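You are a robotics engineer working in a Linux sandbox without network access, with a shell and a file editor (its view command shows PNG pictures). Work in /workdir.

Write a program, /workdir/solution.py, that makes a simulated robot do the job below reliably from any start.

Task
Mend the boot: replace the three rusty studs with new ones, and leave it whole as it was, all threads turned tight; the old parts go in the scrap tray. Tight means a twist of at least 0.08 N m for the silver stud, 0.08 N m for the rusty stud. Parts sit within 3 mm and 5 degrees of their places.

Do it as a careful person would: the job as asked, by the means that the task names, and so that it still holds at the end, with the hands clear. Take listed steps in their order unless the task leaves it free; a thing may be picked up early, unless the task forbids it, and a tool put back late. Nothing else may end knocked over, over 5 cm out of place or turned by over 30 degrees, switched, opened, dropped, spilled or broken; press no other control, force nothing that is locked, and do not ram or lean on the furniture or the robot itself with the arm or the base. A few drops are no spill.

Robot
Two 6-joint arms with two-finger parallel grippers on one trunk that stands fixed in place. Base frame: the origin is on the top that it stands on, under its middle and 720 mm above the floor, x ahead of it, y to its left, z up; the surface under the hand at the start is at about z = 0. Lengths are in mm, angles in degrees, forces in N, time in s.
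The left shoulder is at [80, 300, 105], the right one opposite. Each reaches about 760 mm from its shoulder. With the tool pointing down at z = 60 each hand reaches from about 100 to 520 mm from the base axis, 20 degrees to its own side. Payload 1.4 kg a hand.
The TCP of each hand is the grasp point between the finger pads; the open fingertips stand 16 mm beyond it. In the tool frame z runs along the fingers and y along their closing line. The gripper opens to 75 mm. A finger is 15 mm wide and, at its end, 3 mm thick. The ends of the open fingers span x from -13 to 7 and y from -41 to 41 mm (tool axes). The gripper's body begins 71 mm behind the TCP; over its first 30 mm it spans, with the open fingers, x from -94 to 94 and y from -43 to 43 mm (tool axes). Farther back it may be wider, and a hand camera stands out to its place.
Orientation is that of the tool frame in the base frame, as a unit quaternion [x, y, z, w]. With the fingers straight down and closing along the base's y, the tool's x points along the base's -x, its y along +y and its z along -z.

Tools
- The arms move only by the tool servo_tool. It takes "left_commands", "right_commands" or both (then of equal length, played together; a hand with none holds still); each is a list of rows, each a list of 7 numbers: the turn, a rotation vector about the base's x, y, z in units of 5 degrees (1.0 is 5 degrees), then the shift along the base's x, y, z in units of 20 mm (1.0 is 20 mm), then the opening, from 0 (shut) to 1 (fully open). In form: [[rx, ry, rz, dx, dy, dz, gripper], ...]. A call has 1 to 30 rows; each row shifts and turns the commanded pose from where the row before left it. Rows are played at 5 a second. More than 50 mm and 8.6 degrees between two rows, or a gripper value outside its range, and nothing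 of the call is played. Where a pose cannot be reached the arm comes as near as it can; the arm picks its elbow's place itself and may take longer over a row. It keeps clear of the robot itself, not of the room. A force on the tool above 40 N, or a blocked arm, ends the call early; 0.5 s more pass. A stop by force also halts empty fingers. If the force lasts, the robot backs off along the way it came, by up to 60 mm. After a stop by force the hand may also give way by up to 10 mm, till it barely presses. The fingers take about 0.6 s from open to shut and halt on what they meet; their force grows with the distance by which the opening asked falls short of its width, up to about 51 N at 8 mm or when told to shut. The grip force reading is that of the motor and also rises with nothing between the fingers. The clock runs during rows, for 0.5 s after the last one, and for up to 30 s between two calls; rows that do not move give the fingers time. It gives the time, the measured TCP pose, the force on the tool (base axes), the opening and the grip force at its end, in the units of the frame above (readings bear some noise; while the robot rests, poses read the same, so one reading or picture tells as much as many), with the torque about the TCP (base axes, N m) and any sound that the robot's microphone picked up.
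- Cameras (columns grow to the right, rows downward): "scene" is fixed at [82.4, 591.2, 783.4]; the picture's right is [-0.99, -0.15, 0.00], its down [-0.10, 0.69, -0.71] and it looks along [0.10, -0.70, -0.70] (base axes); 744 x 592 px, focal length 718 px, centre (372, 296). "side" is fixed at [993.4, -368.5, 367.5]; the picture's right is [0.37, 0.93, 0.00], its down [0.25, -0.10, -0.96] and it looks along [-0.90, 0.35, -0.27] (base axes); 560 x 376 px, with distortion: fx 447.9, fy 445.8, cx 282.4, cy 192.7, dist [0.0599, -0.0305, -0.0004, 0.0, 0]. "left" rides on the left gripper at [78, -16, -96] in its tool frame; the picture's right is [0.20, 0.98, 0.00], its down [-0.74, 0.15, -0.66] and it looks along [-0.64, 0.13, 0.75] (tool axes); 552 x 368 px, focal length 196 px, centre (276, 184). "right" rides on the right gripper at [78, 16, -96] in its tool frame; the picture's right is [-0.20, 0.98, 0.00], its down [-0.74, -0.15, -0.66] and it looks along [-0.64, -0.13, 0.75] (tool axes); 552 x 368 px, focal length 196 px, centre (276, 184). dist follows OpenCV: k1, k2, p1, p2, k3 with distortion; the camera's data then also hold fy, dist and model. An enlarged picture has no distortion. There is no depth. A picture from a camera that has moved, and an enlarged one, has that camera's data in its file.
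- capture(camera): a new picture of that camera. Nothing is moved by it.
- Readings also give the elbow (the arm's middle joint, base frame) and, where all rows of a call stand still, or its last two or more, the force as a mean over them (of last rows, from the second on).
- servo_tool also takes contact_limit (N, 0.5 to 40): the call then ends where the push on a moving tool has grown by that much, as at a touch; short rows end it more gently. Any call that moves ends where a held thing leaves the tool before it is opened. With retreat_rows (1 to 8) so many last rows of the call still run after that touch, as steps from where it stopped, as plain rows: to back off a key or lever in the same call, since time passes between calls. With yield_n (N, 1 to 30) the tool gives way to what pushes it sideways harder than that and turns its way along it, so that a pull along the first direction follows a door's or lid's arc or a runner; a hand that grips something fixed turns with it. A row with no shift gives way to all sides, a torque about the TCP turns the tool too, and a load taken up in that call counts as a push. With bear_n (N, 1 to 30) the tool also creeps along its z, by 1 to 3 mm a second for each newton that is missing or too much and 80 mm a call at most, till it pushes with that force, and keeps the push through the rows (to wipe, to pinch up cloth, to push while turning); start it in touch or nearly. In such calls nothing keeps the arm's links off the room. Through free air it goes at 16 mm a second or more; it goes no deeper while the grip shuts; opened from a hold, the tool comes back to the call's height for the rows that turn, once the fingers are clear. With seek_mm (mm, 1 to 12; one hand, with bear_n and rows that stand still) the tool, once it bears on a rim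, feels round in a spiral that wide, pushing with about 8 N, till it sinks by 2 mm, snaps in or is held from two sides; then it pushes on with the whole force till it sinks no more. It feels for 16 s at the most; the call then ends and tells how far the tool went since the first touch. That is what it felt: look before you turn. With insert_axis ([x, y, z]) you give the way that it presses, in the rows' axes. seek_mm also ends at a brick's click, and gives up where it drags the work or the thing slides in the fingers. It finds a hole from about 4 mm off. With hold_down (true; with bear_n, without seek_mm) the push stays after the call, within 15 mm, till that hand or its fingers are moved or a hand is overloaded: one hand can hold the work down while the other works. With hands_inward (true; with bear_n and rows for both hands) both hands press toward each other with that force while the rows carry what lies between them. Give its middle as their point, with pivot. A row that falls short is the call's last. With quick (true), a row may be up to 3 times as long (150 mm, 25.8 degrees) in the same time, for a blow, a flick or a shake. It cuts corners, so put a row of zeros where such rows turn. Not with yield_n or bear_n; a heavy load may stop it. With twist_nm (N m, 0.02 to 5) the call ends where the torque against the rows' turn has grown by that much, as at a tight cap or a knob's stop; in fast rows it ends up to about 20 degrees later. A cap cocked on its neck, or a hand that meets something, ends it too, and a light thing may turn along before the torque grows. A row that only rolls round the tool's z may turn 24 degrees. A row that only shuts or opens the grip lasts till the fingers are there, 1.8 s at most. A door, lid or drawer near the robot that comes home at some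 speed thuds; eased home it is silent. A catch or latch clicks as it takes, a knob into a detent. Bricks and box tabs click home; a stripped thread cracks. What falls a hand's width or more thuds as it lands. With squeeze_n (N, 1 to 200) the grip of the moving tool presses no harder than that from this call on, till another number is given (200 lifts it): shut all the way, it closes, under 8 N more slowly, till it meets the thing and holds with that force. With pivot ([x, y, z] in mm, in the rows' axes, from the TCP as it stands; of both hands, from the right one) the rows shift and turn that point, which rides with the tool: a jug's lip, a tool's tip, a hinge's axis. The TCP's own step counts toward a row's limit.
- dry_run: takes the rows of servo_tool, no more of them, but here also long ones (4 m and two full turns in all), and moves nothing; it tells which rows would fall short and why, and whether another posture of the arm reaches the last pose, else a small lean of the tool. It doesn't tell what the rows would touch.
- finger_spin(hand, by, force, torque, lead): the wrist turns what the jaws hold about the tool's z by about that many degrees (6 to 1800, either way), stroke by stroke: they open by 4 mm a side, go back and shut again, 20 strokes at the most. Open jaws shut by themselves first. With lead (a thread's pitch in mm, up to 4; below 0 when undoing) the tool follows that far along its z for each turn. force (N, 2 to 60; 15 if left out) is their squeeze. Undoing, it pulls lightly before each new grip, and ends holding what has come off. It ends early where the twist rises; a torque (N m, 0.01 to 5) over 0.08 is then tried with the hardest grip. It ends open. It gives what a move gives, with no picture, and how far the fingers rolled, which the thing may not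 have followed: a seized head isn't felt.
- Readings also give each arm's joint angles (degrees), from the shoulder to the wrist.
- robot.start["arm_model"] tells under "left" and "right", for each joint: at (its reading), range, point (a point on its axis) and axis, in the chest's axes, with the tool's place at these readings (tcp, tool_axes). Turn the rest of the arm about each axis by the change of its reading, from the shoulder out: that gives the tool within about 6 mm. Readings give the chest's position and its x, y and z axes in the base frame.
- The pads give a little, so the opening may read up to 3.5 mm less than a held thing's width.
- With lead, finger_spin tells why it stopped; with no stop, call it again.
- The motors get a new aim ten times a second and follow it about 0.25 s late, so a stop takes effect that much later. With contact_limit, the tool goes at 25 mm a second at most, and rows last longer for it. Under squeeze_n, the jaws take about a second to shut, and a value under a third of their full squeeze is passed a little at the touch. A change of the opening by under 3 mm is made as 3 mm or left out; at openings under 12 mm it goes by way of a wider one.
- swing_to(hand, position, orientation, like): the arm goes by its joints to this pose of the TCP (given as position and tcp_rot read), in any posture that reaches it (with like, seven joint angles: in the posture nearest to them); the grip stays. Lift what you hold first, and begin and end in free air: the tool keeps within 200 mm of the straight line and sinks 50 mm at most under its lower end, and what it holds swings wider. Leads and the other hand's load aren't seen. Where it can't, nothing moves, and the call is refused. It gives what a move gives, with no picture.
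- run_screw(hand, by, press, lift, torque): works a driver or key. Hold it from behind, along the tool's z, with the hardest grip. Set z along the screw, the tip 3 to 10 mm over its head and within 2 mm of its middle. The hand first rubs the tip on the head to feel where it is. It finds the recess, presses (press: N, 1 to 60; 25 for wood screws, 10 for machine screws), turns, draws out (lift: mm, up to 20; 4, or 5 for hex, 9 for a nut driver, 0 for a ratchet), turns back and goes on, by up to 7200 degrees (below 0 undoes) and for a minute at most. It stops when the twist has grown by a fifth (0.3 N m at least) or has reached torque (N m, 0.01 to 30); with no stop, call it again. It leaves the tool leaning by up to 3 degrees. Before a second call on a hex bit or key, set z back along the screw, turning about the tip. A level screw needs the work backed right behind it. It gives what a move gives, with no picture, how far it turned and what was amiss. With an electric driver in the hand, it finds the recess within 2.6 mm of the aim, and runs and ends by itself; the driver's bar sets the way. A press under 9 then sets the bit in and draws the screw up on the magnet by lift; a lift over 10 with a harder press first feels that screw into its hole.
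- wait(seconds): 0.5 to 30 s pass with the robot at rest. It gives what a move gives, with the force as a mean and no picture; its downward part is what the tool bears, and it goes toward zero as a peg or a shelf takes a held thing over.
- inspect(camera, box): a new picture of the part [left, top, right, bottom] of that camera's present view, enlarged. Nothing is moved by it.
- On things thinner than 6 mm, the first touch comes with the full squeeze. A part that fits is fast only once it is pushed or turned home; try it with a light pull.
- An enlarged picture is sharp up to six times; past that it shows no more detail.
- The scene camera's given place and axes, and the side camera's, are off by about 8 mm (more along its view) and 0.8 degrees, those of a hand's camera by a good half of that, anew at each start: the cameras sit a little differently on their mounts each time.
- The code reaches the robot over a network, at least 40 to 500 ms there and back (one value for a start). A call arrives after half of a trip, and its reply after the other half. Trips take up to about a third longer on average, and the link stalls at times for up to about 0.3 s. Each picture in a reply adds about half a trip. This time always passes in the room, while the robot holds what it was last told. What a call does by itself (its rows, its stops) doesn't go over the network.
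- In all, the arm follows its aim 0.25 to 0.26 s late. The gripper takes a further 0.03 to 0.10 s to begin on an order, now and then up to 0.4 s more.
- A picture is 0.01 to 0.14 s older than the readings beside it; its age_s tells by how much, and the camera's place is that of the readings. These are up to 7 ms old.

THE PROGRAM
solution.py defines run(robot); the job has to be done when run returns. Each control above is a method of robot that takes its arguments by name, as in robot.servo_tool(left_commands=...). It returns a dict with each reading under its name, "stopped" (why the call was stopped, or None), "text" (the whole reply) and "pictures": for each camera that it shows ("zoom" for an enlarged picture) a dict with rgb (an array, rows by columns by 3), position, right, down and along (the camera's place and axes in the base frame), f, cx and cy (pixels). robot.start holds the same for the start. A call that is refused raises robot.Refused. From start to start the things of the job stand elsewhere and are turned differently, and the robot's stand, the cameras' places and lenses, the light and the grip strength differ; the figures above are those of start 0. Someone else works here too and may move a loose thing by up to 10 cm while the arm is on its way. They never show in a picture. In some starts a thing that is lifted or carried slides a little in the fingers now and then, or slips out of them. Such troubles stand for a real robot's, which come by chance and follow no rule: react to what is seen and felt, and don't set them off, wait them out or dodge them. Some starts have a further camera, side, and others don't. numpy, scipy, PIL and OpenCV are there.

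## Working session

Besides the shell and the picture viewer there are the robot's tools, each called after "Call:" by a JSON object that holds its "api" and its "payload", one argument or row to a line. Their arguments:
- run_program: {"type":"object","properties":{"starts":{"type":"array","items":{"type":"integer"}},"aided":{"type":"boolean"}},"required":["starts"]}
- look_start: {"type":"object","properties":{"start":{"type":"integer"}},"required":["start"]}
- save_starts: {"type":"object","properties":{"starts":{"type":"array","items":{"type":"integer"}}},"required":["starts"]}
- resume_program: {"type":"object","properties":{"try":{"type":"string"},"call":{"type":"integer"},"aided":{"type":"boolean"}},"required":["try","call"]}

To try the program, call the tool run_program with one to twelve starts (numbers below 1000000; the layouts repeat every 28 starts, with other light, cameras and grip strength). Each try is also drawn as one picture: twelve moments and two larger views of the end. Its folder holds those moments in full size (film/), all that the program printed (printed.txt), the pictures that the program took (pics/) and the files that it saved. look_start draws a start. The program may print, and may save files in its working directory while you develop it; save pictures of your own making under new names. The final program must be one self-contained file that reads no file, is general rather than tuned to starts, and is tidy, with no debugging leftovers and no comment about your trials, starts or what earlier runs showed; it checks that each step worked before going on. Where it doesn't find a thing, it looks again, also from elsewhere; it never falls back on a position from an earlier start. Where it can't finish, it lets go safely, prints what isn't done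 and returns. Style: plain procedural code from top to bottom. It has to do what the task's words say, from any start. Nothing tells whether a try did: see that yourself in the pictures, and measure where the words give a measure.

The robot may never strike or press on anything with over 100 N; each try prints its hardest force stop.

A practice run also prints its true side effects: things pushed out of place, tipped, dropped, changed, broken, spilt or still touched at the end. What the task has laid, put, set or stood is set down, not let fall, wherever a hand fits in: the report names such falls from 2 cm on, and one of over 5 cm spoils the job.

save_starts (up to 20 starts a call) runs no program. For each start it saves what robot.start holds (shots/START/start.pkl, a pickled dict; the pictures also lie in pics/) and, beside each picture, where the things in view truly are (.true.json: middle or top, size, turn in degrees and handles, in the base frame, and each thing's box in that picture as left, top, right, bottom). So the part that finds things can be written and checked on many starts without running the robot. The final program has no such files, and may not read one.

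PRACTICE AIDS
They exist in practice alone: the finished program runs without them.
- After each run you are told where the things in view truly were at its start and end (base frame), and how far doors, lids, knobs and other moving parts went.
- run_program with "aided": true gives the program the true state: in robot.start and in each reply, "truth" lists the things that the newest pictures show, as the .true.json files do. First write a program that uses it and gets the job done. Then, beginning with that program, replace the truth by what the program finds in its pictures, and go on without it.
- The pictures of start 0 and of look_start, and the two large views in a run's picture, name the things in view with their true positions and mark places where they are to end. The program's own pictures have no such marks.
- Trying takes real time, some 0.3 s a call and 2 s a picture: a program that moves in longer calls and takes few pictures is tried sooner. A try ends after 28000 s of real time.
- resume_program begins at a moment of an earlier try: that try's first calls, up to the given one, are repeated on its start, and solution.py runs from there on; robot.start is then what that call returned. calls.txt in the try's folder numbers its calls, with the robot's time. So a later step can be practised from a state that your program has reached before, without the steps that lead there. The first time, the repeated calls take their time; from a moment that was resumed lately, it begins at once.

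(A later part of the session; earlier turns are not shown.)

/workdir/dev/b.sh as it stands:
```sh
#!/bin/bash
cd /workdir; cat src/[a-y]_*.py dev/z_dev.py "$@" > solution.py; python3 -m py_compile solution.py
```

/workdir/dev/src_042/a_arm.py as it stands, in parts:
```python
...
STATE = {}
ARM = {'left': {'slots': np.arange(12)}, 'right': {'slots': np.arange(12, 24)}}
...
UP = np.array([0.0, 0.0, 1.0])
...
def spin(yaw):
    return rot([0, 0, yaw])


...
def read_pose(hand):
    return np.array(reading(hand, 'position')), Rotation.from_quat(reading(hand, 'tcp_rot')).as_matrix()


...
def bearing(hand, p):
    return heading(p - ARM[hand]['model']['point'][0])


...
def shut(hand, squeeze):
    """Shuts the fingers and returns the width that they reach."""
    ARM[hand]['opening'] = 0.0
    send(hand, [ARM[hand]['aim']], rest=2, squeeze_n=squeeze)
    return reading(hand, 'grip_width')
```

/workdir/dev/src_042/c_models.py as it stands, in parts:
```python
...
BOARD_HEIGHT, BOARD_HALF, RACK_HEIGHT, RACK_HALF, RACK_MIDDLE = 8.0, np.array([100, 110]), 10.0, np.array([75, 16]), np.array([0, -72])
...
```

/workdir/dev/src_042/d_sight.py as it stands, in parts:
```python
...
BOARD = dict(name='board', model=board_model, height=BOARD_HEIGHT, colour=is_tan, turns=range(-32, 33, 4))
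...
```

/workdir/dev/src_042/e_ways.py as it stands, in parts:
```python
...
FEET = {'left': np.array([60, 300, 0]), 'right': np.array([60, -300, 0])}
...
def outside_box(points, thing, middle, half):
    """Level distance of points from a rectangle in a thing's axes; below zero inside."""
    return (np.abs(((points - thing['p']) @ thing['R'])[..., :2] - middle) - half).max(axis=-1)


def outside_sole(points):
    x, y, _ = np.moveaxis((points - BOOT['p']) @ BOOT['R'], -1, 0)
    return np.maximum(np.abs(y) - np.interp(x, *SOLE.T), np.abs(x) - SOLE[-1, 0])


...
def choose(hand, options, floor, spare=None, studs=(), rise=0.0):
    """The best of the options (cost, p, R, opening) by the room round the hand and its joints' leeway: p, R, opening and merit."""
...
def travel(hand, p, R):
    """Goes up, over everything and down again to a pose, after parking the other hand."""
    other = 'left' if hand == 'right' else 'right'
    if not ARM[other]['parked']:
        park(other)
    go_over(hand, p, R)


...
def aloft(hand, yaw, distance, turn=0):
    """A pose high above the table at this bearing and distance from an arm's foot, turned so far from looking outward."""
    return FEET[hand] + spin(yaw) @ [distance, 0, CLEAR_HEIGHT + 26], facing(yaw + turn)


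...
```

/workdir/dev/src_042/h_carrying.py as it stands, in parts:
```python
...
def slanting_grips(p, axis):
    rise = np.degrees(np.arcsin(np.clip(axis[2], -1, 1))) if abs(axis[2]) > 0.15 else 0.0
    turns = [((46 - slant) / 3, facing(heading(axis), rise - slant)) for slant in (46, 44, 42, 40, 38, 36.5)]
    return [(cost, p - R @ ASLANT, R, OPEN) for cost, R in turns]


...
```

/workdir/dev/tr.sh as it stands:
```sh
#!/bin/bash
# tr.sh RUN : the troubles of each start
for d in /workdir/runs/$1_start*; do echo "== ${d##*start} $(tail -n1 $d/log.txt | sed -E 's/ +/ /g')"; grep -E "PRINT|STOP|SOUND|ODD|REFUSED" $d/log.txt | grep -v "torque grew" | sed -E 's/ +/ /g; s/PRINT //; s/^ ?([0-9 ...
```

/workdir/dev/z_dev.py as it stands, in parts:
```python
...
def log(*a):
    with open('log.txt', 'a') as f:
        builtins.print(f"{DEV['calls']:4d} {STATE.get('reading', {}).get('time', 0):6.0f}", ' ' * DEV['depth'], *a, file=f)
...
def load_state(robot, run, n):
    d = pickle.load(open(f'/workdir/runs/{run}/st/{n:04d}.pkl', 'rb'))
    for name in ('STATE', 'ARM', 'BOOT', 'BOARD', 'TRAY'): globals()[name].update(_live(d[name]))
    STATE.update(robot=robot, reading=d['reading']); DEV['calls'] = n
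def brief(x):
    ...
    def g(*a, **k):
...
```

Call:
{"api": "run_program", "payload": {
  "starts": [467,495,489,490,491,486,494,493],
  "aided": true
}}

```text
start 467: the program ran to its end; ended at 3915 s after 4267 calls; force stops 0; side effects: none; picture: runs/042_start467/film.png
truly, at the start (base frame, mm): football boot middle [131.0, 11.0, 57.0], turned -96.0 degrees; silver stud middle [239.0, -259.0, 17.0], turned -174.0 degrees; silver stud middle [162.0, 107.0, 120.0], turned -96.0 degrees; silver stud middle [99.0, -11.0, 120.0], turned -96.0 degrees; silver stud middle [314.0, -169.0, 9.0], turned 53.0 degrees; silver stud middle [269.0, -155.0, 9.0], turned -65.0 degrees; silver stud middle [149.0, -73.0, 120.0], turned -96.0 degrees; rusty stud middle [120.0, 111.0, 120.0], turned -96.0 degrees; rusty stud middle [159.0, -17.0, 120.0], turned -96.0 degrees; rusty stud middle [97.0, -68.0, 120.0], turned -96.0 degrees; scrap tray top [318.0, -326.0, 12.0], turned -91.0 degrees; black right sandal middle [366.0, 310.0, 40.0], turned 136.0 degrees; scrap tray middle [318.0, -326.0, 19.0], turned -91.0 degrees; stud board middle [278.0, -326.0, 9.0], turned -91.0 degrees; black sandal sole middle [529.0, -332.0, 15.0], turned -99.0 degrees; steel pump dish middle [580.0, 292.0, 95.0], slid to -0.0 (shut 0.0, open 6.0)
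truly, at the end (base frame, mm): football boot middle [131.0, 11.0, 57.0], turned -96.0 degrees; silver stud middle [98.0, -68.0, 120.0], turned -140.0 degrees; silver stud middle [162.0, 107.0, 120.0], turned -96.0 degrees; silver stud middle [99.0, -11.0, 120.0], turned -96.0 degrees; silver stud middle [119.0, 111.0, 120.0], turned -11.0 degrees; silver stud middle [159.0, -17.0, 120.0], turned 43.0 degrees; silver stud middle [149.0, -73.0, 120.0], turned -96.0 degrees; rusty stud middle [316.0, -336.0, 21.0], turned 151.0 degrees; rusty stud middle [306.0, -287.0, 24.0], turned 115.0 degrees; rusty stud middle [344.0, -368.0, 24.0], turned 114.0 degrees; scrap tray top [318.0, -326.0, 12.0], turned -90.0 degrees; stud board middle [278.0, -326.0, 9.0], turned -90.0 degrees; scrap tray middle [318.0, -326.0, 19.0], turned -90.0 degrees; black right sandal middle [366.0, 310.0, 40.0], turned 136.0 degrees; cream brush cup middle [260.0, -520.0, 48.0], turned -90.0 degrees; sponge middle [400.0, -560.0, 16.0]
truly, parts that move: steel pump dish slides from 0 (shut) to 6 (open) mm: -0 at the start, -0 to -0 on the way, -0 at the end
[4267] troubles 10: The boot is mended.

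start 495: the program ran to its end; ended at 2809 s after 2987 calls; force stops 0; side effects: none; picture: runs/042_start495/film.png
truly, at the start (base frame, mm): football boot middle [131.0, 11.0, 57.0], turned -96.0 degrees; silver stud middle [239.0, -259.0, 17.0], turned -174.0 degrees; silver stud middle [162.0, 107.0, 120.0], turned -96.0 degrees; silver stud middle [99.0, -11.0, 120.0], turned -96.0 degrees; silver stud middle [314.0, -169.0, 9.0], turned 53.0 degrees; silver stud middle [269.0, -155.0, 9.0], turned -65.0 degrees; silver stud middle [149.0, -73.0, 120.0], turned -96.0 degrees; rusty stud middle [120.0, 111.0, 120.0], turned -96.0 degrees; rusty stud middle [159.0, -17.0, 120.0], turned -96.0 degrees; rusty stud middle [97.0, -68.0, 120.0], turned -96.0 degrees; scrap tray top [318.0, -326.0, 12.0], turned -91.0 degrees; black right sandal middle [366.0, 310.0, 40.0], turned 136.0 degrees; scrap tray middle [318.0, -326.0, 19.0], turned -91.0 degrees; stud board middle [278.0, -326.0, 9.0], turned -91.0 degrees; black sandal sole middle [529.0, -332.0, 15.0], turned -99.0 degrees; steel pump dish middle [580.0, 292.0, 95.0], slid to -0.0 (shut 0.0, open 6.0)
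truly, at the end (base frame, mm): football boot middle [131.0, 11.0, 57.0], turned -96.0 degrees; silver stud middle [97.0, -68.0, 120.0], turned -163.0 degrees; silver stud middle [162.0, 107.0, 120.0], turned -96.0 degrees; silver stud middle [98.0, -11.0, 120.0], turned -96.0 degrees; silver stud middle [119.0, 111.0, 120.0], turned 110.0 degrees; silver stud middle [158.0, -17.0, 120.0], turned -129.0 degrees; silver stud middle [148.0, -73.0, 120.0], turned -96.0 degrees; rusty stud middle [311.0, -339.0, 21.0], turned -67.0 degrees; rusty stud middle [306.0, -288.0, 24.0], turned 115.0 degrees; rusty stud middle [343.0, -368.0, 24.0], turned 115.0 degrees; scrap tray top [318.0, -326.0, 12.0], turned -91.0 degrees; stud board middle [278.0, -326.0, 9.0], turned -91.0 degrees; scrap tray middle [318.0, -326.0, 19.0], turned -91.0 degrees; black right sandal middle [366.0, 310.0, 40.0], turned 136.0 degrees; cream brush cup middle [260.0, -520.0, 48.0], turned -90.0 degrees; sponge middle [400.0, -560.0, 16.0]
truly, parts that move: steel pump dish slides from 0 (shut) to 6 (open) mm: -0 at the start, -0 to -0 on the way, -0 at the end
[2987] troubles 6: The boot is mended.

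start 489: the program ran to its end; ended at 1960 s after 2204 calls; force stops 0; side effects: none; picture: runs/042_start489/film.png
truly, at the start (base frame, mm): football boot middle [165.0, -2.0, 57.0], turned -78.0 degrees; silver stud middle [245.0, -339.0, 17.0], turned 172.0 degrees; silver stud middle [165.0, 99.0, 120.0], turned -78.0 degrees; silver stud middle [141.0, -32.0, 120.0], turned -78.0 degrees; silver stud middle [444.0, -260.0, 9.0], turned 141.0 degrees; silver stud middle [334.0, -205.0, 9.0], turned -75.0 degrees; silver stud middle [208.0, -76.0, 120.0], turned -78.0 degrees; rusty stud middle [123.0, 90.0, 120.0], turned -78.0 degrees; rusty stud middle [200.0, -19.0, 120.0], turned -78.0 degrees; rusty stud middle [157.0, -87.0, 120.0], turned -78.0 degrees; scrap tray top [370.0, -380.0, 12.0], turned -114.0 degrees; black right sandal middle [416.0, 260.0, 40.0], turned 136.0 degrees; scrap tray middle [370.0, -380.0, 19.0], turned -114.0 degrees; stud board middle [347.0, -372.0, 9.0], turned -114.0 degrees; cotton swab middle [568.0, 389.0, 27.0], turned -74.0 degrees; cotton swab middle [565.0, 396.0, 23.0], turned -99.0 degrees
truly, at the end (base frame, mm): football boot middle [165.0, -2.0, 57.0], turned -78.0 degrees; silver stud middle [200.0, -19.0, 120.0], turned -117.0 degrees; silver stud middle [166.0, 99.0, 120.0], turned -78.0 degrees; silver stud middle [141.0, -32.0, 120.0], turned -78.0 degrees; silver stud middle [157.0, -87.0, 120.0], turned 144.0 degrees; silver stud middle [124.0, 90.0, 120.0], turned 133.0 degrees; silver stud middle [208.0, -76.0, 120.0], turned -78.0 degrees; rusty stud middle [388.0, -378.0, 21.0], turned 14.0 degrees; rusty stud middle [352.0, -416.0, 24.0], turned 106.0 degrees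; rusty stud middle [359.0, -314.0, 21.0], turned 99.0 degrees; scrap tray top [370.0, -380.0, 12.0], turned -114.0 degrees; stud board middle [347.0, -372.0, 9.0], turned -114.0 degrees; scrap tray middle [370.0, -380.0, 19.0], turned -114.0 degrees; black right sandal middle [416.0, 260.0, 40.0], turned 136.0 degrees; cream brush cup middle [310.0, -570.0, 48.0], turned -90.0 degrees; white wipe middle [475.0, -91.0, 30.0], its own corners [[470.0, -13.0, 26.0], [408.0, -155.0, 2.0], [522.0, -179.0, 0.0], [494.0, -19.0, 24.0]], 58% lying open
truly, parts that move: steel pump dish slides from 0 (shut) to 6 (open) mm: -0 at the start, -0 to -0 on the way, -0 at the end
[2204] troubles 6: The boot is mended.

start 490: the program ran to its end; ended at 2624 s after 3009 calls; force stops 0; side effects: none; picture: runs/042_start490/film.png
truly, at the start (base frame, mm): football boot middle [171.0, 33.0, 57.0], turned -103.0 degrees; silver stud middle [335.0, -344.0, 17.0], turned 147.0 degrees; silver stud middle [214.0, 124.0, 120.0], turned -103.0 degrees; silver stud middle [136.0, 15.0, 120.0], turned -103.0 degrees; silver stud middle [397.0, -139.0, 9.0], turned -92.0 degrees; silver stud middle [279.0, -194.0, 17.0], turned 161.0 degrees; silver stud middle [179.0, -52.0, 120.0], turned -103.0 degrees; rusty stud middle [172.0, 134.0, 120.0], turned -103.0 degrees; rusty stud middle [195.0, 2.0, 120.0], turned -103.0 degrees; rusty stud middle [128.0, -41.0, 120.0], turned -103.0 degrees; scrap tray top [428.0, -305.0, 12.0], turned 99.0 degrees; scrap tray middle [428.0, -305.0, 19.0], turned 99.0 degrees; stud board middle [394.0, -248.0, 9.0], turned -84.0 degrees; black right sandal middle [416.0, 360.0, 40.0], turned 136.0 degrees; pale blue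 toothbrush middle [415.0, 191.0, 7.0], turned 95.0 degrees; cream brush cup middle [310.0, -470.0, 48.0], turned -90.0 degrees
truly, at the end (base frame, mm): football boot middle [171.0, 32.0, 57.0], turned -103.0 degrees; silver stud middle [172.0, 133.0, 120.0], turned 169.0 degrees; silver stud middle [214.0, 124.0, 120.0], turned -103.0 degrees; silver stud middle [136.0, 15.0, 120.0], turned -103.0 degrees; silver stud middle [195.0, 2.0, 120.0], turned -110.0 degrees; silver stud middle [128.0, -41.0, 120.0], turned -137.0 degrees; silver stud middle [178.0, -53.0, 120.0], turned -103.0 degrees; rusty stud middle [435.0, -296.0, 21.0], turned -166.0 degrees; rusty stud middle [402.0, -266.0, 24.0], turned 119.0 degrees; rusty stud middle [404.0, -332.0, 24.0], turned 99.0 degrees; scrap tray top [428.0, -305.0, 12.0], turned 99.0 degrees; cream brush cup middle [310.0, -470.0, 48.0], turned -90.0 degrees; stud board middle [394.0, -248.0, 9.0], turned -84.0 degrees; scrap tray middle [428.0, -305.0, 19.0], turned 99.0 degrees; black right sandal middle [416.0, 360.0, 40.0], turned 136.0 degrees; sponge middle [450.0, -510.0, 16.0]
[3009] troubles 3: The boot is mended.

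start 491: the program ran to its end; ended at 1342 s after 1125 calls; force stops 0; side effects: none; picture: runs/042_start491/film.png
truly, at the start (base frame, mm): football boot middle [177.0, 43.0, 57.0], turned -76.0 degrees; silver stud middle [206.0, -227.0, 9.0], turned -99.0 degrees; silver stud middle [173.0, 143.0, 120.0], turned -76.0 degrees; silver stud middle [154.0, 11.0, 120.0], turned -76.0 degrees; silver stud middle [244.0, -170.0, 17.0], turned 69.0 degrees; silver stud middle [220.0, -139.0, 9.0], turned 62.0 degrees; silver stud middle [222.0, -30.0, 120.0], turned -76.0 degrees; rusty stud middle [132.0, 133.0, 120.0], turned -76.0 degrees; rusty stud middle [212.0, 26.0, 120.0], turned -76.0 degrees; rusty stud middle [172.0, -43.0, 120.0], turned -76.0 degrees; scrap tray top [367.0, -178.0, 12.0], turned -13.0 degrees; black right sandal middle [416.0, 360.0, 40.0], turned 136.0 degrees; stud board middle [335.0, -255.0, 9.0], turned -90.0 degrees; pale blue toothbrush middle [415.0, 191.0, 7.0], turned 95.0 degrees; scrap tray middle [367.0, -178.0, 19.0], turned -13.0 degrees; black sandal sole middle [567.0, -230.0, 15.0], turned -72.0 degrees
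truly, at the end (base frame, mm): football boot middle [176.0, 42.0, 57.0], turned -76.0 degrees; silver stud middle [212.0, 26.0, 120.0], turned 164.0 degrees; silver stud middle [173.0, 143.0, 120.0], turned -76.0 degrees; silver stud middle [153.0, 11.0, 120.0], turned -76.0 degrees; silver stud middle [171.0, -43.0, 120.0], turned -135.0 degrees; silver stud middle [131.0, 132.0, 120.0], turned 171.0 degrees; silver stud middle [222.0, -30.0, 120.0], turned -76.0 degrees; rusty stud middle [380.0, -200.0, 21.0], turned 61.0 degrees; rusty stud middle [359.0, -169.0, 21.0], turned 73.0 degrees; rusty stud middle [401.0, -167.0, 21.0], turned 56.0 degrees; scrap tray top [367.0, -178.0, 12.0], turned -13.0 degrees; cream brush cup middle [310.0, -470.0, 48.0], turned -90.0 degrees; stud board middle [335.0, -255.0, 9.0], turned -90.0 degrees; black right sandal middle [416.0, 360.0, 40.0], turned 136.0 degrees; scrap tray middle [367.0, -178.0, 19.0], turned -13.0 degrees; sponge middle [450.0, -510.0, 16.0]
truly, parts that move: steel pump dish slides from 0 (shut) to 6 (open) mm: -0 at the start, -0 to -0 on the way, -0 at the end
[1125] troubles 1: The boot is mended.

start 486: the program ran to its end; ended at 2167 s after 2580 calls; force stops 0; side effects: none; picture: runs/042_start486/film.png
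truly, at the start (base frame, mm): football boot middle [194.0, 32.0, 57.0], turned -69.0 degrees; silver stud middle [190.0, -395.0, 9.0], turned -66.0 degrees; silver stud middle [179.0, 132.0, 120.0], turned -69.0 degrees; silver stud middle [175.0, -2.0, 120.0], turned -69.0 degrees; silver stud middle [213.0, -152.0, 17.0], turned -88.0 degrees; silver stud middle [310.0, -107.0, 9.0], turned -2.0 degrees; silver stud middle [247.0, -35.0, 120.0], turned -69.0 degrees; rusty stud middle [139.0, 116.0, 120.0], turned -69.0 degrees; rusty stud middle [231.0, 20.0, 120.0], turned -69.0 degrees; rusty stud middle [199.0, -53.0, 120.0], turned -69.0 degrees; scrap tray top [327.0, -253.0, 12.0], turned -95.0 degrees; black right sandal middle [366.0, 360.0, 40.0], turned 136.0 degrees; scrap tray middle [327.0, -253.0, 19.0], turned -95.0 degrees; pale blue toothbrush middle [365.0, 191.0, 7.0], turned 95.0 degrees; black sandal sole middle [503.0, -286.0, 15.0], turned -91.0 degrees; stud board middle [288.0, -250.0, 9.0], turned -95.0 degrees
truly, at the end (base frame, mm): football boot middle [194.0, 32.0, 57.0], turned -69.0 degrees; silver stud middle [83.0, -445.0, 9.0], turned -171.0 degrees; silver stud middle [179.0, 132.0, 120.0], turned -69.0 degrees; silver stud middle [175.0, -1.0, 120.0], turned -69.0 degrees; silver stud middle [231.0, 20.0, 120.0], turned -105.0 degrees; silver stud middle [199.0, -53.0, 120.0], turned -156.0 degrees; silver stud middle [248.0, -34.0, 120.0], turned -69.0 degrees; rusty stud middle [337.0, -244.0, 21.0], turned 177.0 degrees; rusty stud middle [284.0, -273.0, 21.0], turned -9.0 degrees; rusty stud middle [335.0, -292.0, 21.0], turned 78.0 degrees; scrap tray top [327.0, -253.0, 12.0], turned -96.0 degrees; scrap tray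 middle [327.0, -253.0, 19.0], turned -96.0 degrees; stud board middle [287.0, -249.0, 9.0], turned -96.0 degrees; cream brush cup middle [260.0, -470.0, 48.0], turned -90.0 degrees; black right sandal middle [366.0, 360.0, 40.0], turned 136.0 degrees; sponge middle [400.0, -510.0, 16.0]
[2580] troubles 9: Not done: seat 1 has no tight new stud

start 494: the program ran to its end; ended at 1756 s after 1218 calls; force stops 0; side effects: none; picture: runs/042_start494/film.png
truly, at the start (base frame, mm): football boot middle [134.0, 44.0, 57.0], turned -94.0 degrees; silver stud middle [371.0, -158.0, 9.0], turned 105.0 degrees; silver stud middle [163.0, 141.0, 120.0], turned -94.0 degrees; silver stud middle [103.0, 22.0, 120.0], turned -94.0 degrees; silver stud middle [223.0, -154.0, 9.0], turned 134.0 degrees; silver stud middle [210.0, -192.0, 9.0], turned -47.0 degrees; silver stud middle [155.0, -39.0, 120.0], turned -94.0 degrees; rusty stud middle [120.0, 144.0, 120.0], turned -94.0 degrees; rusty stud middle [163.0, 17.0, 120.0], turned -94.0 degrees; rusty stud middle [103.0, -36.0, 120.0], turned -94.0 degrees; scrap tray top [356.0, -320.0, 12.0], turned 11.0 degrees; scrap tray middle [356.0, -320.0, 19.0], turned 11.0 degrees; black right sandal middle [416.0, 360.0, 40.0], turned 136.0 degrees; stud board middle [327.0, -274.0, 9.0], turned -95.0 degrees; pale blue toothbrush middle [415.0, 191.0, 7.0], turned 95.0 degrees; cream brush cup middle [310.0, -470.0, 48.0], turned -90.0 degrees
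truly, at the end (base frame, mm): football boot middle [134.0, 44.0, 57.0], turned -94.0 degrees; silver stud middle [102.0, -36.0, 120.0], turned 1.0 degrees; silver stud middle [162.0, 140.0, 120.0], turned -94.0 degrees; silver stud middle [102.0, 22.0, 120.0], turned -94.0 degrees; silver stud middle [120.0, 144.0, 120.0], turned -177.0 degrees; silver stud middle [162.0, 17.0, 120.0], turned -135.0 degrees; silver stud middle [154.0, -39.0, 120.0], turned -94.0 degrees; rusty stud middle [352.0, -334.0, 21.0], turned 45.0 degrees; rusty stud middle [332.0, -302.0, 21.0], turned 132.0 degrees; rusty stud middle [389.0, -303.0, 21.0], turned 23.0 degrees; scrap tray top [356.0, -320.0, 12.0], turned 11.0 degrees; scrap tray middle [356.0, -320.0, 19.0], turned 11.0 degrees; stud board middle [327.0, -274.0, 9.0], turned -95.0 degrees; cream brush cup middle [310.0, -470.0, 48.0], turned -90.0 degrees; black right sandal middle [416.0, 360.0, 40.0], turned 136.0 degrees; sponge middle [450.0, -510.0, 16.0]
truly, parts that move: steel pump dish slides from 0 (shut) to 6 (open) mm: -0 at the start, -0 to -0 on the way, -0 at the end
[1218] troubles 1: The boot is mended.

start 493: the program ran to its end; ended at 2093 s after 1451 calls; force stops 0; side effects: none; picture: runs/042_start493/film.png
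truly, at the start (base frame, mm): football boot middle [130.0, -30.0, 57.0], turned -82.0 degrees; silver stud middle [200.0, -263.0, 9.0], turned -31.0 degrees; silver stud middle [138.0, 71.0, 120.0], turned -82.0 degrees; silver stud middle [104.0, -58.0, 120.0], turned -82.0 degrees; silver stud middle [358.0, -223.0, 17.0], turned -168.0 degrees; silver stud middle [239.0, -432.0, 9.0], turned -25.0 degrees; silver stud middle [167.0, -107.0, 120.0], turned -82.0 degrees; rusty stud middle [96.0, 65.0, 120.0], turned -82.0 degrees; rusty stud middle [163.0, -50.0, 120.0], turned -82.0 degrees; rusty stud middle [115.0, -114.0, 120.0], turned -82.0 degrees; scrap tray top [370.0, -338.0, 12.0], turned -107.0 degrees; black right sandal middle [416.0, 310.0, 40.0], turned 136.0 degrees; scrap tray middle [370.0, -338.0, 19.0], turned -107.0 degrees; stud board middle [335.0, -305.0, 9.0], turned -90.0 degrees; pale blue toothbrush middle [415.0, 141.0, 7.0], turned 95.0 degrees; black sandal sole middle [573.0, -287.0, 15.0], turned -75.0 degrees
truly, at the end (base frame, mm): football boot middle [130.0, -29.0, 57.0], turned -81.0 degrees; silver stud middle [163.0, -49.0, 120.0], turned -66.0 degrees; silver stud middle [136.0, 72.0, 120.0], turned -81.0 degrees; silver stud middle [104.0, -58.0, 120.0], turned -81.0 degrees; silver stud middle [116.0, -113.0, 120.0], turned -17.0 degrees; silver stud middle [94.0, 65.0, 120.0], turned -137.0 degrees; silver stud middle [168.0, -106.0, 120.0], turned -81.0 degrees; rusty stud middle [368.0, -328.0, 21.0], turned 167.0 degrees; rusty stud middle [327.0, -360.0, 21.0], turned 89.0 degrees; rusty stud middle [365.0, -372.0, 21.0], turned 22.0 degrees; scrap tray top [370.0, -338.0, 12.0], turned -107.0 degrees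; stud board middle [335.0, -305.0, 9.0], turned -90.0 degrees; scrap tray middle [370.0, -338.0, 19.0], turned -107.0 degrees; cream brush cup middle [310.0, -520.0, 48.0], turned -90.0 degrees; black right sandal middle [416.0, 310.0, 40.0], turned 136.0 degrees; sponge middle [450.0, -560.0, 16.0]
[1451] troubles 1: The boot is mended.
```

```bash
cd /workdir; W=130 dev/tr.sh 042; for s in 467 495 489 490 486 491 494 493; do echo -n "$s lay $(grep -c '> lay_down' runs/042_start$s/log.txt); "; done; echo; for s in 467 461 462 466; do echo -n "$s lay $(grep -c '> lay_down' runs/040_start$s/log.txt); "; done
```

```text
== 467 4267 3914 END real 5532 cpu 306
674 put_in: the stud sits badly in the fingers
   also 982 1295 1584 1882
1948 put_in: a stud is not where it was seen
2567 put_in: the stud sits badly in the fingers
2824 STOP stopped in row 19 (right hand): the held thing left the tool; the commanded pose is now the measured one
2824 put_in: stopped in row 19 (right hand): the held thing left the tool; the commanded pose is now the measured one
3201 put_in: the stud sits badly in the fingers
   also 3533
4267 The boot is mended.
== 486 2580 2167 END real 3538 cpu 280
560 put_in: the stud sits badly in the fingers
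708 put_in: a stud is not where it was seen
935 put_in: the stud sits badly in the fingers
   also 1136
1332 put_in: a stud is not where it was seen
1566 put_in: the stud sits badly in the fingers
   also 1796 1992 2135
2580 Not done: seat 1 has no tight new stud
== 489 2204 1960 END real 3139 cpu 193
360 put_in: a stud is not where it was seen
628 put_in: the stud sits badly in the fingers
   also 828
908 STOP stopped in row 14 (right hand): the held thing left the tool; the commanded pose is now the measured one
908 put_in: stopped in row 14 (right hand): the held thing left the tool; the commanded pose is now the measured one
1396 put_in: the stud sits badly in the fingers
   also 1639
2204 The boot is mended.
== 490 3009 2624 END real 3806 cpu 185
1265 put_in: the stud sits badly in the fingers
   also 1859 2451
3009 The boot is mended.
== 491 1125 1342 END real 2325 cpu 98
347 STOP stopped in row 3 (right hand): the held thing left the tool; the commanded pose is now the measured one
347 put_in: stopped in row 3 (right hand): the held thing left the tool; the commanded pose is now the measured one
1125 The boot is mended.
== 493 1451 2093 END real 3112 cpu 100
886 ODD ["right hand out of reach, approached as far as the arm can: row 15 (row 15: the arm would meet the robot's body; short by
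887 put_in: the right hand could not go where it was sent
1451 The boot is mended.
== 494 1218 1756 END real 2765 cpu 95
680 put_in: a stud is not where it was seen
1218 The boot is mended.
== 495 2987 2809 END real 4146 cpu 205
666 put_in: the stud sits badly in the fingers
   also 968 1268 1570 1862
2399 put_in: a stud is not where it was seen
2987 The boot is mended.
467 lay 45; 495 lay 29; 489 lay 24; 490 lay 15; 486 lay 36; 491 lay 5; 494 lay 3; 493 lay 8; 
467 lay 11; 461 lay 16; 462 lay 3; 466 lay 3; 
```

```bash
cd /workdir; f() { awk -v a=$2 -v b=$3 '$1>=a && $1<=b' runs/$1/log.txt | grep -E "plan_laying|< lay_down|measure_held" | sed -E 's/ +/ /g; s/plan_laying\(.*\) = /plan_laying = /; s/ world.*//; s/\.[0-9]+([],])/\1/g; s/rusty.*//' | cut -c1-120; awk -v a=$2 -v b=$3 '$1>=a && $1<=b' runs/$1/log.txt | grep plan_grip | tail -1 | sed -E 's/ +/ /g; s/plan_grip\(.*\) = /grip = /' | cut -c1-100; }; f 042_start495 500 666; echo; f 042_start490 1000 1265 | tail -5; echo; f 042_start486 1000 1136 | tail -5
```

```text
 517 738 measure_held() = pic ([-1,0,11], <y-180 z[1,-0,0]>)
 520 741 measure_held() = pic ([-0,0,10], <y-180 z[1,-0,0]>)
 559 741 plan_laying = ([199,-383,37], <y41 z[-0,-0,-1]>) 
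 569 767 < lay_down = {p=[197,-383,27] R=<y-139 z[-0,-0,-0]> 
 590 784 measure_held() = pic ([-1,0,9], <y-181 z[1,-0,0]>)
 593 787 measure_held() = pic ([-1,0,9], <y-180 z[1,0,0]>)
 632 787 plan_laying = ([198,-384,36], <y41 z[-0,-0,-1]>) 
 642 812 < lay_down = {p=[197,-384,27] R=<y-139 z[-0,-0,-0]> 
 662 829 measure_held() = pic ([-1,0,10], <y-180 z[1,-0,0]>)
 666 837 measure_held() = pic ([-1,0,10], <y-180 z[1,-0,0]>)
 656 820 grip = ([197.8,-384.7,37.1], <y41 z[0.0,0.0,-1.0]>, 31) 

1232 1286 plan_laying = ([182,-402,20], <y-113 z[0,0,-0]>) cpu3
1241 1336 < lay_down = {p=[183,-401,9] R=<y66 z[0,0,0]> 
1262 1353 measure_held() = pic ([-1,0,12], <y-181 z[0,-0,-0]>)
1265 1360 measure_held() = pic ([-1,0,12], <y-181 z[0,-0,-0]>)
1256 1344 grip = ([184.5,-400.1,19.7], <y-113 z[-0.08,-0.19,-0.98]>, 31) 

1108 992 plan_laying = ([199,-221,37], <y-234 z[0,-0,-1]>) cpu2
1117 1009 < lay_down = {p=[200,-221,26] R=<y-56 z[0,-0,0]> 
1132 1021 measure_held() = pic ([-2,0,10], <y-181 z[1,-0,0]>)
1136 1026 measure_held() = pic ([-2,0,10], <y-181 z[1,-0,0]>)
1126 1014 grip = ([201.6,-222.4,38.4], <y-236 z[0.0,0.0,-1.0]>, 31) 
```

```bash
cd /workdir; cat > dev/e24.py <<'E'


def main(robot):
    global body_room
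    run_name, n = {495: ('042_start495', 517), 490: ('042_start490', 1262), 486: ('042_start486', 1132)}[int(os.getcwd().split('start')[-1])]
    load_state(robot, run_name, n); STATE['reading'] = robot.start; STATE['failed'] = []
    for hand in ARM: ARM[hand].update(aim=read_pose(hand), opening=1.0, parked=False)
    travel('right', *aloft('right', -10, 140)); shut('right', 10)
    places = [FEET['right'] + spin(yaw) @ [distance, 0, 0] for distance in (160, 180, 200, 225) for yaw in range(-60, 41, 20)]
    places = [p for p in places if outside_box(p, BOARD, 0, BOARD_HALF) > 25 and outside_sole(p) > 72]
    places += [BOARD['p'] + BOARD['R'] @ np.r_[RACK_MIDDLE + [x, 0], RACK_HEIGHT] for x in (-62, -25, 25, 62)]
    real = body_room
    for place in places:
        out = []
        for f in (lambda *a: np.inf, real):
            body_room = f
            grips = [choose('right', slanting_grips(place + 8.5 * UP, spin(yaw)[:, 0]), place[2], rise=20) for yaw in bearing('right', place) + np.arange(84, 277, 12)]
            out.append(''.join('.' if not g else '-' if g[3] < 0 else str(min(9, int(g[3]))) for g in grips))
        log('TABLE', brief(place.round()), *out)
E
dev/b.sh dev/e24.py; ls runs/042_start495/st | grep -E "05[01]"; ls runs/042_start490/st | grep 126; ls runs/042_start486/st | grep 113
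```

```text
0517.pkl
1262.pkl
1265.pkl
1132.pkl
1136.pkl
```

Call:
{"api": "run_program", "payload": {
  "starts": [495,490,486],
  "aided": true
}}

```text
start 495: the program ran to its end; ended at 24 s after 43 calls; force stops 0; side effects: none; picture: runs/043_start495/film.png
truly, at the start (base frame, mm): football boot middle [131.0, 11.0, 57.0], turned -96.0 degrees; silver stud middle [239.0, -259.0, 17.0], turned -174.0 degrees; silver stud middle [162.0, 107.0, 120.0], turned -96.0 degrees; silver stud middle [99.0, -11.0, 120.0], turned -96.0 degrees; silver stud middle [314.0, -169.0, 9.0], turned 53.0 degrees; silver stud middle [269.0, -155.0, 9.0], turned -65.0 degrees; silver stud middle [149.0, -73.0, 120.0], turned -96.0 degrees; rusty stud middle [120.0, 111.0, 120.0], turned -96.0 degrees; rusty stud middle [159.0, -17.0, 120.0], turned -96.0 degrees; rusty stud middle [97.0, -68.0, 120.0], turned -96.0 degrees; scrap tray top [318.0, -326.0, 12.0], turned -91.0 degrees; black right sandal middle [366.0, 310.0, 40.0], turned 136.0 degrees; scrap tray middle [318.0, -326.0, 19.0], turned -91.0 degrees; stud board middle [278.0, -326.0, 9.0], turned -91.0 degrees; black sandal sole middle [529.0, -332.0, 15.0], turned -99.0 degrees; steel pump dish middle [580.0, 292.0, 95.0], slid to -0.0 (shut 0.0, open 6.0)
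truly, at the end (base frame, mm): football boot middle [131.0, 11.0, 57.0], turned -96.0 degrees; silver stud middle [239.0, -259.0, 17.0], turned -174.0 degrees; silver stud middle [162.0, 107.0, 120.0], turned -96.0 degrees; silver stud middle [99.0, -11.0, 120.0], turned -96.0 degrees; silver stud middle [314.0, -169.0, 9.0], turned 53.0 degrees; silver stud middle [269.0, -155.0, 9.0], turned -65.0 degrees; silver stud middle [149.0, -73.0, 120.0], turned -96.0 degrees; rusty stud middle [120.0, 111.0, 120.0], turned -96.0 degrees; rusty stud middle [159.0, -17.0, 120.0], turned -96.0 degrees; rusty stud middle [97.0, -68.0, 120.0], turned -96.0 degrees; scrap tray top [318.0, -326.0, 12.0], turned -91.0 degrees; stud board middle [278.0, -326.0, 9.0], turned -91.0 degrees; scrap tray middle [318.0, -326.0, 19.0], turned -91.0 degrees; black right sandal middle [366.0, 310.0, 40.0], turned 136.0 degrees; cream brush cup middle [260.0, -520.0, 48.0], turned -90.0 degrees; clear swab tub middle [535.0, 442.0, 35.0], turned -90.0 degrees
truly, parts that move: steel pump dish slides from 0 (shut) to 6 (open) mm: -0 at the start, -0 to -0 on the way, -0 at the end

start 490: the program ran to its end; ended at 53 s after 122 calls; force stops 0; side effects: none; picture: runs/043_start490/film.png
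truly, at the start (base frame, mm): football boot middle [171.0, 33.0, 57.0], turned -103.0 degrees; silver stud middle [335.0, -344.0, 17.0], turned 147.0 degrees; silver stud middle [214.0, 124.0, 120.0], turned -103.0 degrees; silver stud middle [136.0, 15.0, 120.0], turned -103.0 degrees; silver stud middle [397.0, -139.0, 9.0], turned -92.0 degrees; silver stud middle [279.0, -194.0, 17.0], turned 161.0 degrees; silver stud middle [179.0, -52.0, 120.0], turned -103.0 degrees; rusty stud middle [172.0, 134.0, 120.0], turned -103.0 degrees; rusty stud middle [195.0, 2.0, 120.0], turned -103.0 degrees; rusty stud middle [128.0, -41.0, 120.0], turned -103.0 degrees; scrap tray top [428.0, -305.0, 12.0], turned 99.0 degrees; scrap tray middle [428.0, -305.0, 19.0], turned 99.0 degrees; stud board middle [394.0, -248.0, 9.0], turned -84.0 degrees; black right sandal middle [416.0, 360.0, 40.0], turned 136.0 degrees; pale blue toothbrush middle [415.0, 191.0, 7.0], turned 95.0 degrees; cream brush cup middle [310.0, -470.0, 48.0], turned -90.0 degrees
truly, at the end (base frame, mm): football boot middle [171.0, 33.0, 57.0], turned -103.0 degrees; silver stud middle [335.0, -344.0, 17.0], turned 147.0 degrees; silver stud middle [214.0, 124.0, 120.0], turned -103.0 degrees; silver stud middle [136.0, 15.0, 120.0], turned -103.0 degrees; silver stud middle [397.0, -139.0, 9.0], turned -92.0 degrees; silver stud middle [279.0, -194.0, 17.0], turned 161.0 degrees; silver stud middle [179.0, -52.0, 120.0], turned -103.0 degrees; rusty stud middle [172.0, 134.0, 120.0], turned -103.0 degrees; rusty stud middle [195.0, 2.0, 120.0], turned -103.0 degrees; rusty stud middle [128.0, -41.0, 120.0], turned -103.0 degrees; scrap tray top [428.0, -305.0, 12.0], turned 99.0 degrees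; cream brush cup middle [310.0, -470.0, 48.0], turned -90.0 degrees; black right sandal middle [416.0, 360.0, 40.0], turned 136.0 degrees; stud board middle [394.0, -248.0, 9.0], turned -84.0 degrees; scrap tray middle [428.0, -305.0, 19.0], turned 99.0 degrees; pale blue toothbrush middle [415.0, 191.0, 7.0], turned 95.0 degrees

start 486: the program ran to its end; ended at 16 s after 46 calls; force stops 0; side effects: none; picture: runs/043_start486/film.png
truly, at the start (base frame, mm): football boot middle [194.0, 32.0, 57.0], turned -69.0 degrees; silver stud middle [190.0, -395.0, 9.0], turned -66.0 degrees; silver stud middle [179.0, 132.0, 120.0], turned -69.0 degrees; silver stud middle [175.0, -2.0, 120.0], turned -69.0 degrees; silver stud middle [213.0, -152.0, 17.0], turned -88.0 degrees; silver stud middle [310.0, -107.0, 9.0], turned -2.0 degrees; silver stud middle [247.0, -35.0, 120.0], turned -69.0 degrees; rusty stud middle [139.0, 116.0, 120.0], turned -69.0 degrees; rusty stud middle [231.0, 20.0, 120.0], turned -69.0 degrees; rusty stud middle [199.0, -53.0, 120.0], turned -69.0 degrees; scrap tray top [327.0, -253.0, 12.0], turned -95.0 degrees; black right sandal middle [366.0, 360.0, 40.0], turned 136.0 degrees; scrap tray middle [327.0, -253.0, 19.0], turned -95.0 degrees; pale blue toothbrush middle [365.0, 191.0, 7.0], turned 95.0 degrees; black sandal sole middle [503.0, -286.0, 15.0], turned -91.0 degrees; stud board middle [288.0, -250.0, 9.0], turned -95.0 degrees
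truly, at the end (base frame, mm): football boot middle [194.0, 32.0, 57.0], turned -69.0 degrees; silver stud middle [190.0, -395.0, 9.0], turned -66.0 degrees; silver stud middle [179.0, 132.0, 120.0], turned -69.0 degrees; silver stud middle [175.0, -2.0, 120.0], turned -69.0 degrees; silver stud middle [213.0, -152.0, 17.0], turned -88.0 degrees; silver stud middle [310.0, -107.0, 9.0], turned -2.0 degrees; silver stud middle [247.0, -35.0, 120.0], turned -69.0 degrees; rusty stud middle [139.0, 116.0, 120.0], turned -69.0 degrees; rusty stud middle [231.0, 20.0, 120.0], turned -69.0 degrees; rusty stud middle [199.0, -53.0, 120.0], turned -69.0 degrees; scrap tray top [327.0, -253.0, 12.0], turned -95.0 degrees; stud board middle [288.0, -250.0, 9.0], turned -95.0 degrees; black right sandal middle [366.0, 360.0, 40.0], turned 136.0 degrees; scrap tray middle [327.0, -253.0, 19.0], turned -95.0 degrees; cream brush cup middle [260.0, -470.0, 48.0], turned -90.0 degrees; pale blue toothbrush middle [365.0, 191.0, 7.0], turned 95.0 degrees
```

```bash
cd /workdir; cp runs/039_start460/solution.py solution.py; for s in 495 490 486; do echo $s; grep TABLE runs/043_start$s/log.txt | sed -E 's/.*TABLE //; s/\.0//g' | grep -v ' \.\{17\} \.\{17\}'; done
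```

```text
495
[150,-456,0] .............2... .............2...
[160,-473,0] ............44... ...........4...
[173,-495,0] ...........15.... ...........15....
[201,-260,18] ............-.... ............-....
[200,-297,18] .--.........--... .--..........-...
[199,-347,18] ..32-......23-. ..32-........-3-.
[199,-384,18] ...40.......2440. ...40.......40.
490
[140,-439,0] ..440............ ..440............
[183,-403,0] .3740............ .3740............
[210,-355,0] .20............ .20............
[220,-300,0] ............... ...............
[210,-245,0] ............... ...............
[183,-197,0] ...........240. ...........240.
[150,-456,0] ..-53-.......2... ..-53-.......2...
[198,-416,0] ..473-.......2... ..473-.......2...
[229,-362,0] ..453-.....-22... ..453-......-2...
[240,-300,0] ...1.-.....-3-... ...1.-.....-3-...
[229,-238,0] ...........-1.... ...........-1....
[198,-184,0] ...-.......-351.. ...-.......-351..
[160,-473,0] ...450......44... ...450.....4...
[213,-429,0] ...760......24... ...760......-4...
[248,-368,0] ...760....54... ...760....54...
[260,-300,0] ..-450....-.... ..-450....-....
[248,-232,0] ..........-.... ..........-....
[213,-171,0] ....-.....67... ....-.....67...
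[173,-495,0] ....44.....45.... ....44....5....
[232,-445,0] ....74.....45.... ....74.....45....
[232,-155,0] .....-.....47.... .....-.....47....
[314,-197,18] ............765.. ............765..
[318,-233,18] .....5......1111. .....5......1111.
[323,-283,18] 111116........... 111116...........
[326,-320,18] .55572........... .55572...........
486
[150,-456,0] .............2... .............2...
[198,-416,0] .............1... .............1...
[160,-473,0] .....-......44... .....-......44...
[173,-495,0] ...........14.... ...........14....
[203,-184,18] ..2230.....-4.... ..22-......-4....
[199,-221,18] ...42.......-1... ...2........-1...
[194,-270,18] ...-............. ...-.............
[189,-307,18] .............--.. .............--..
```

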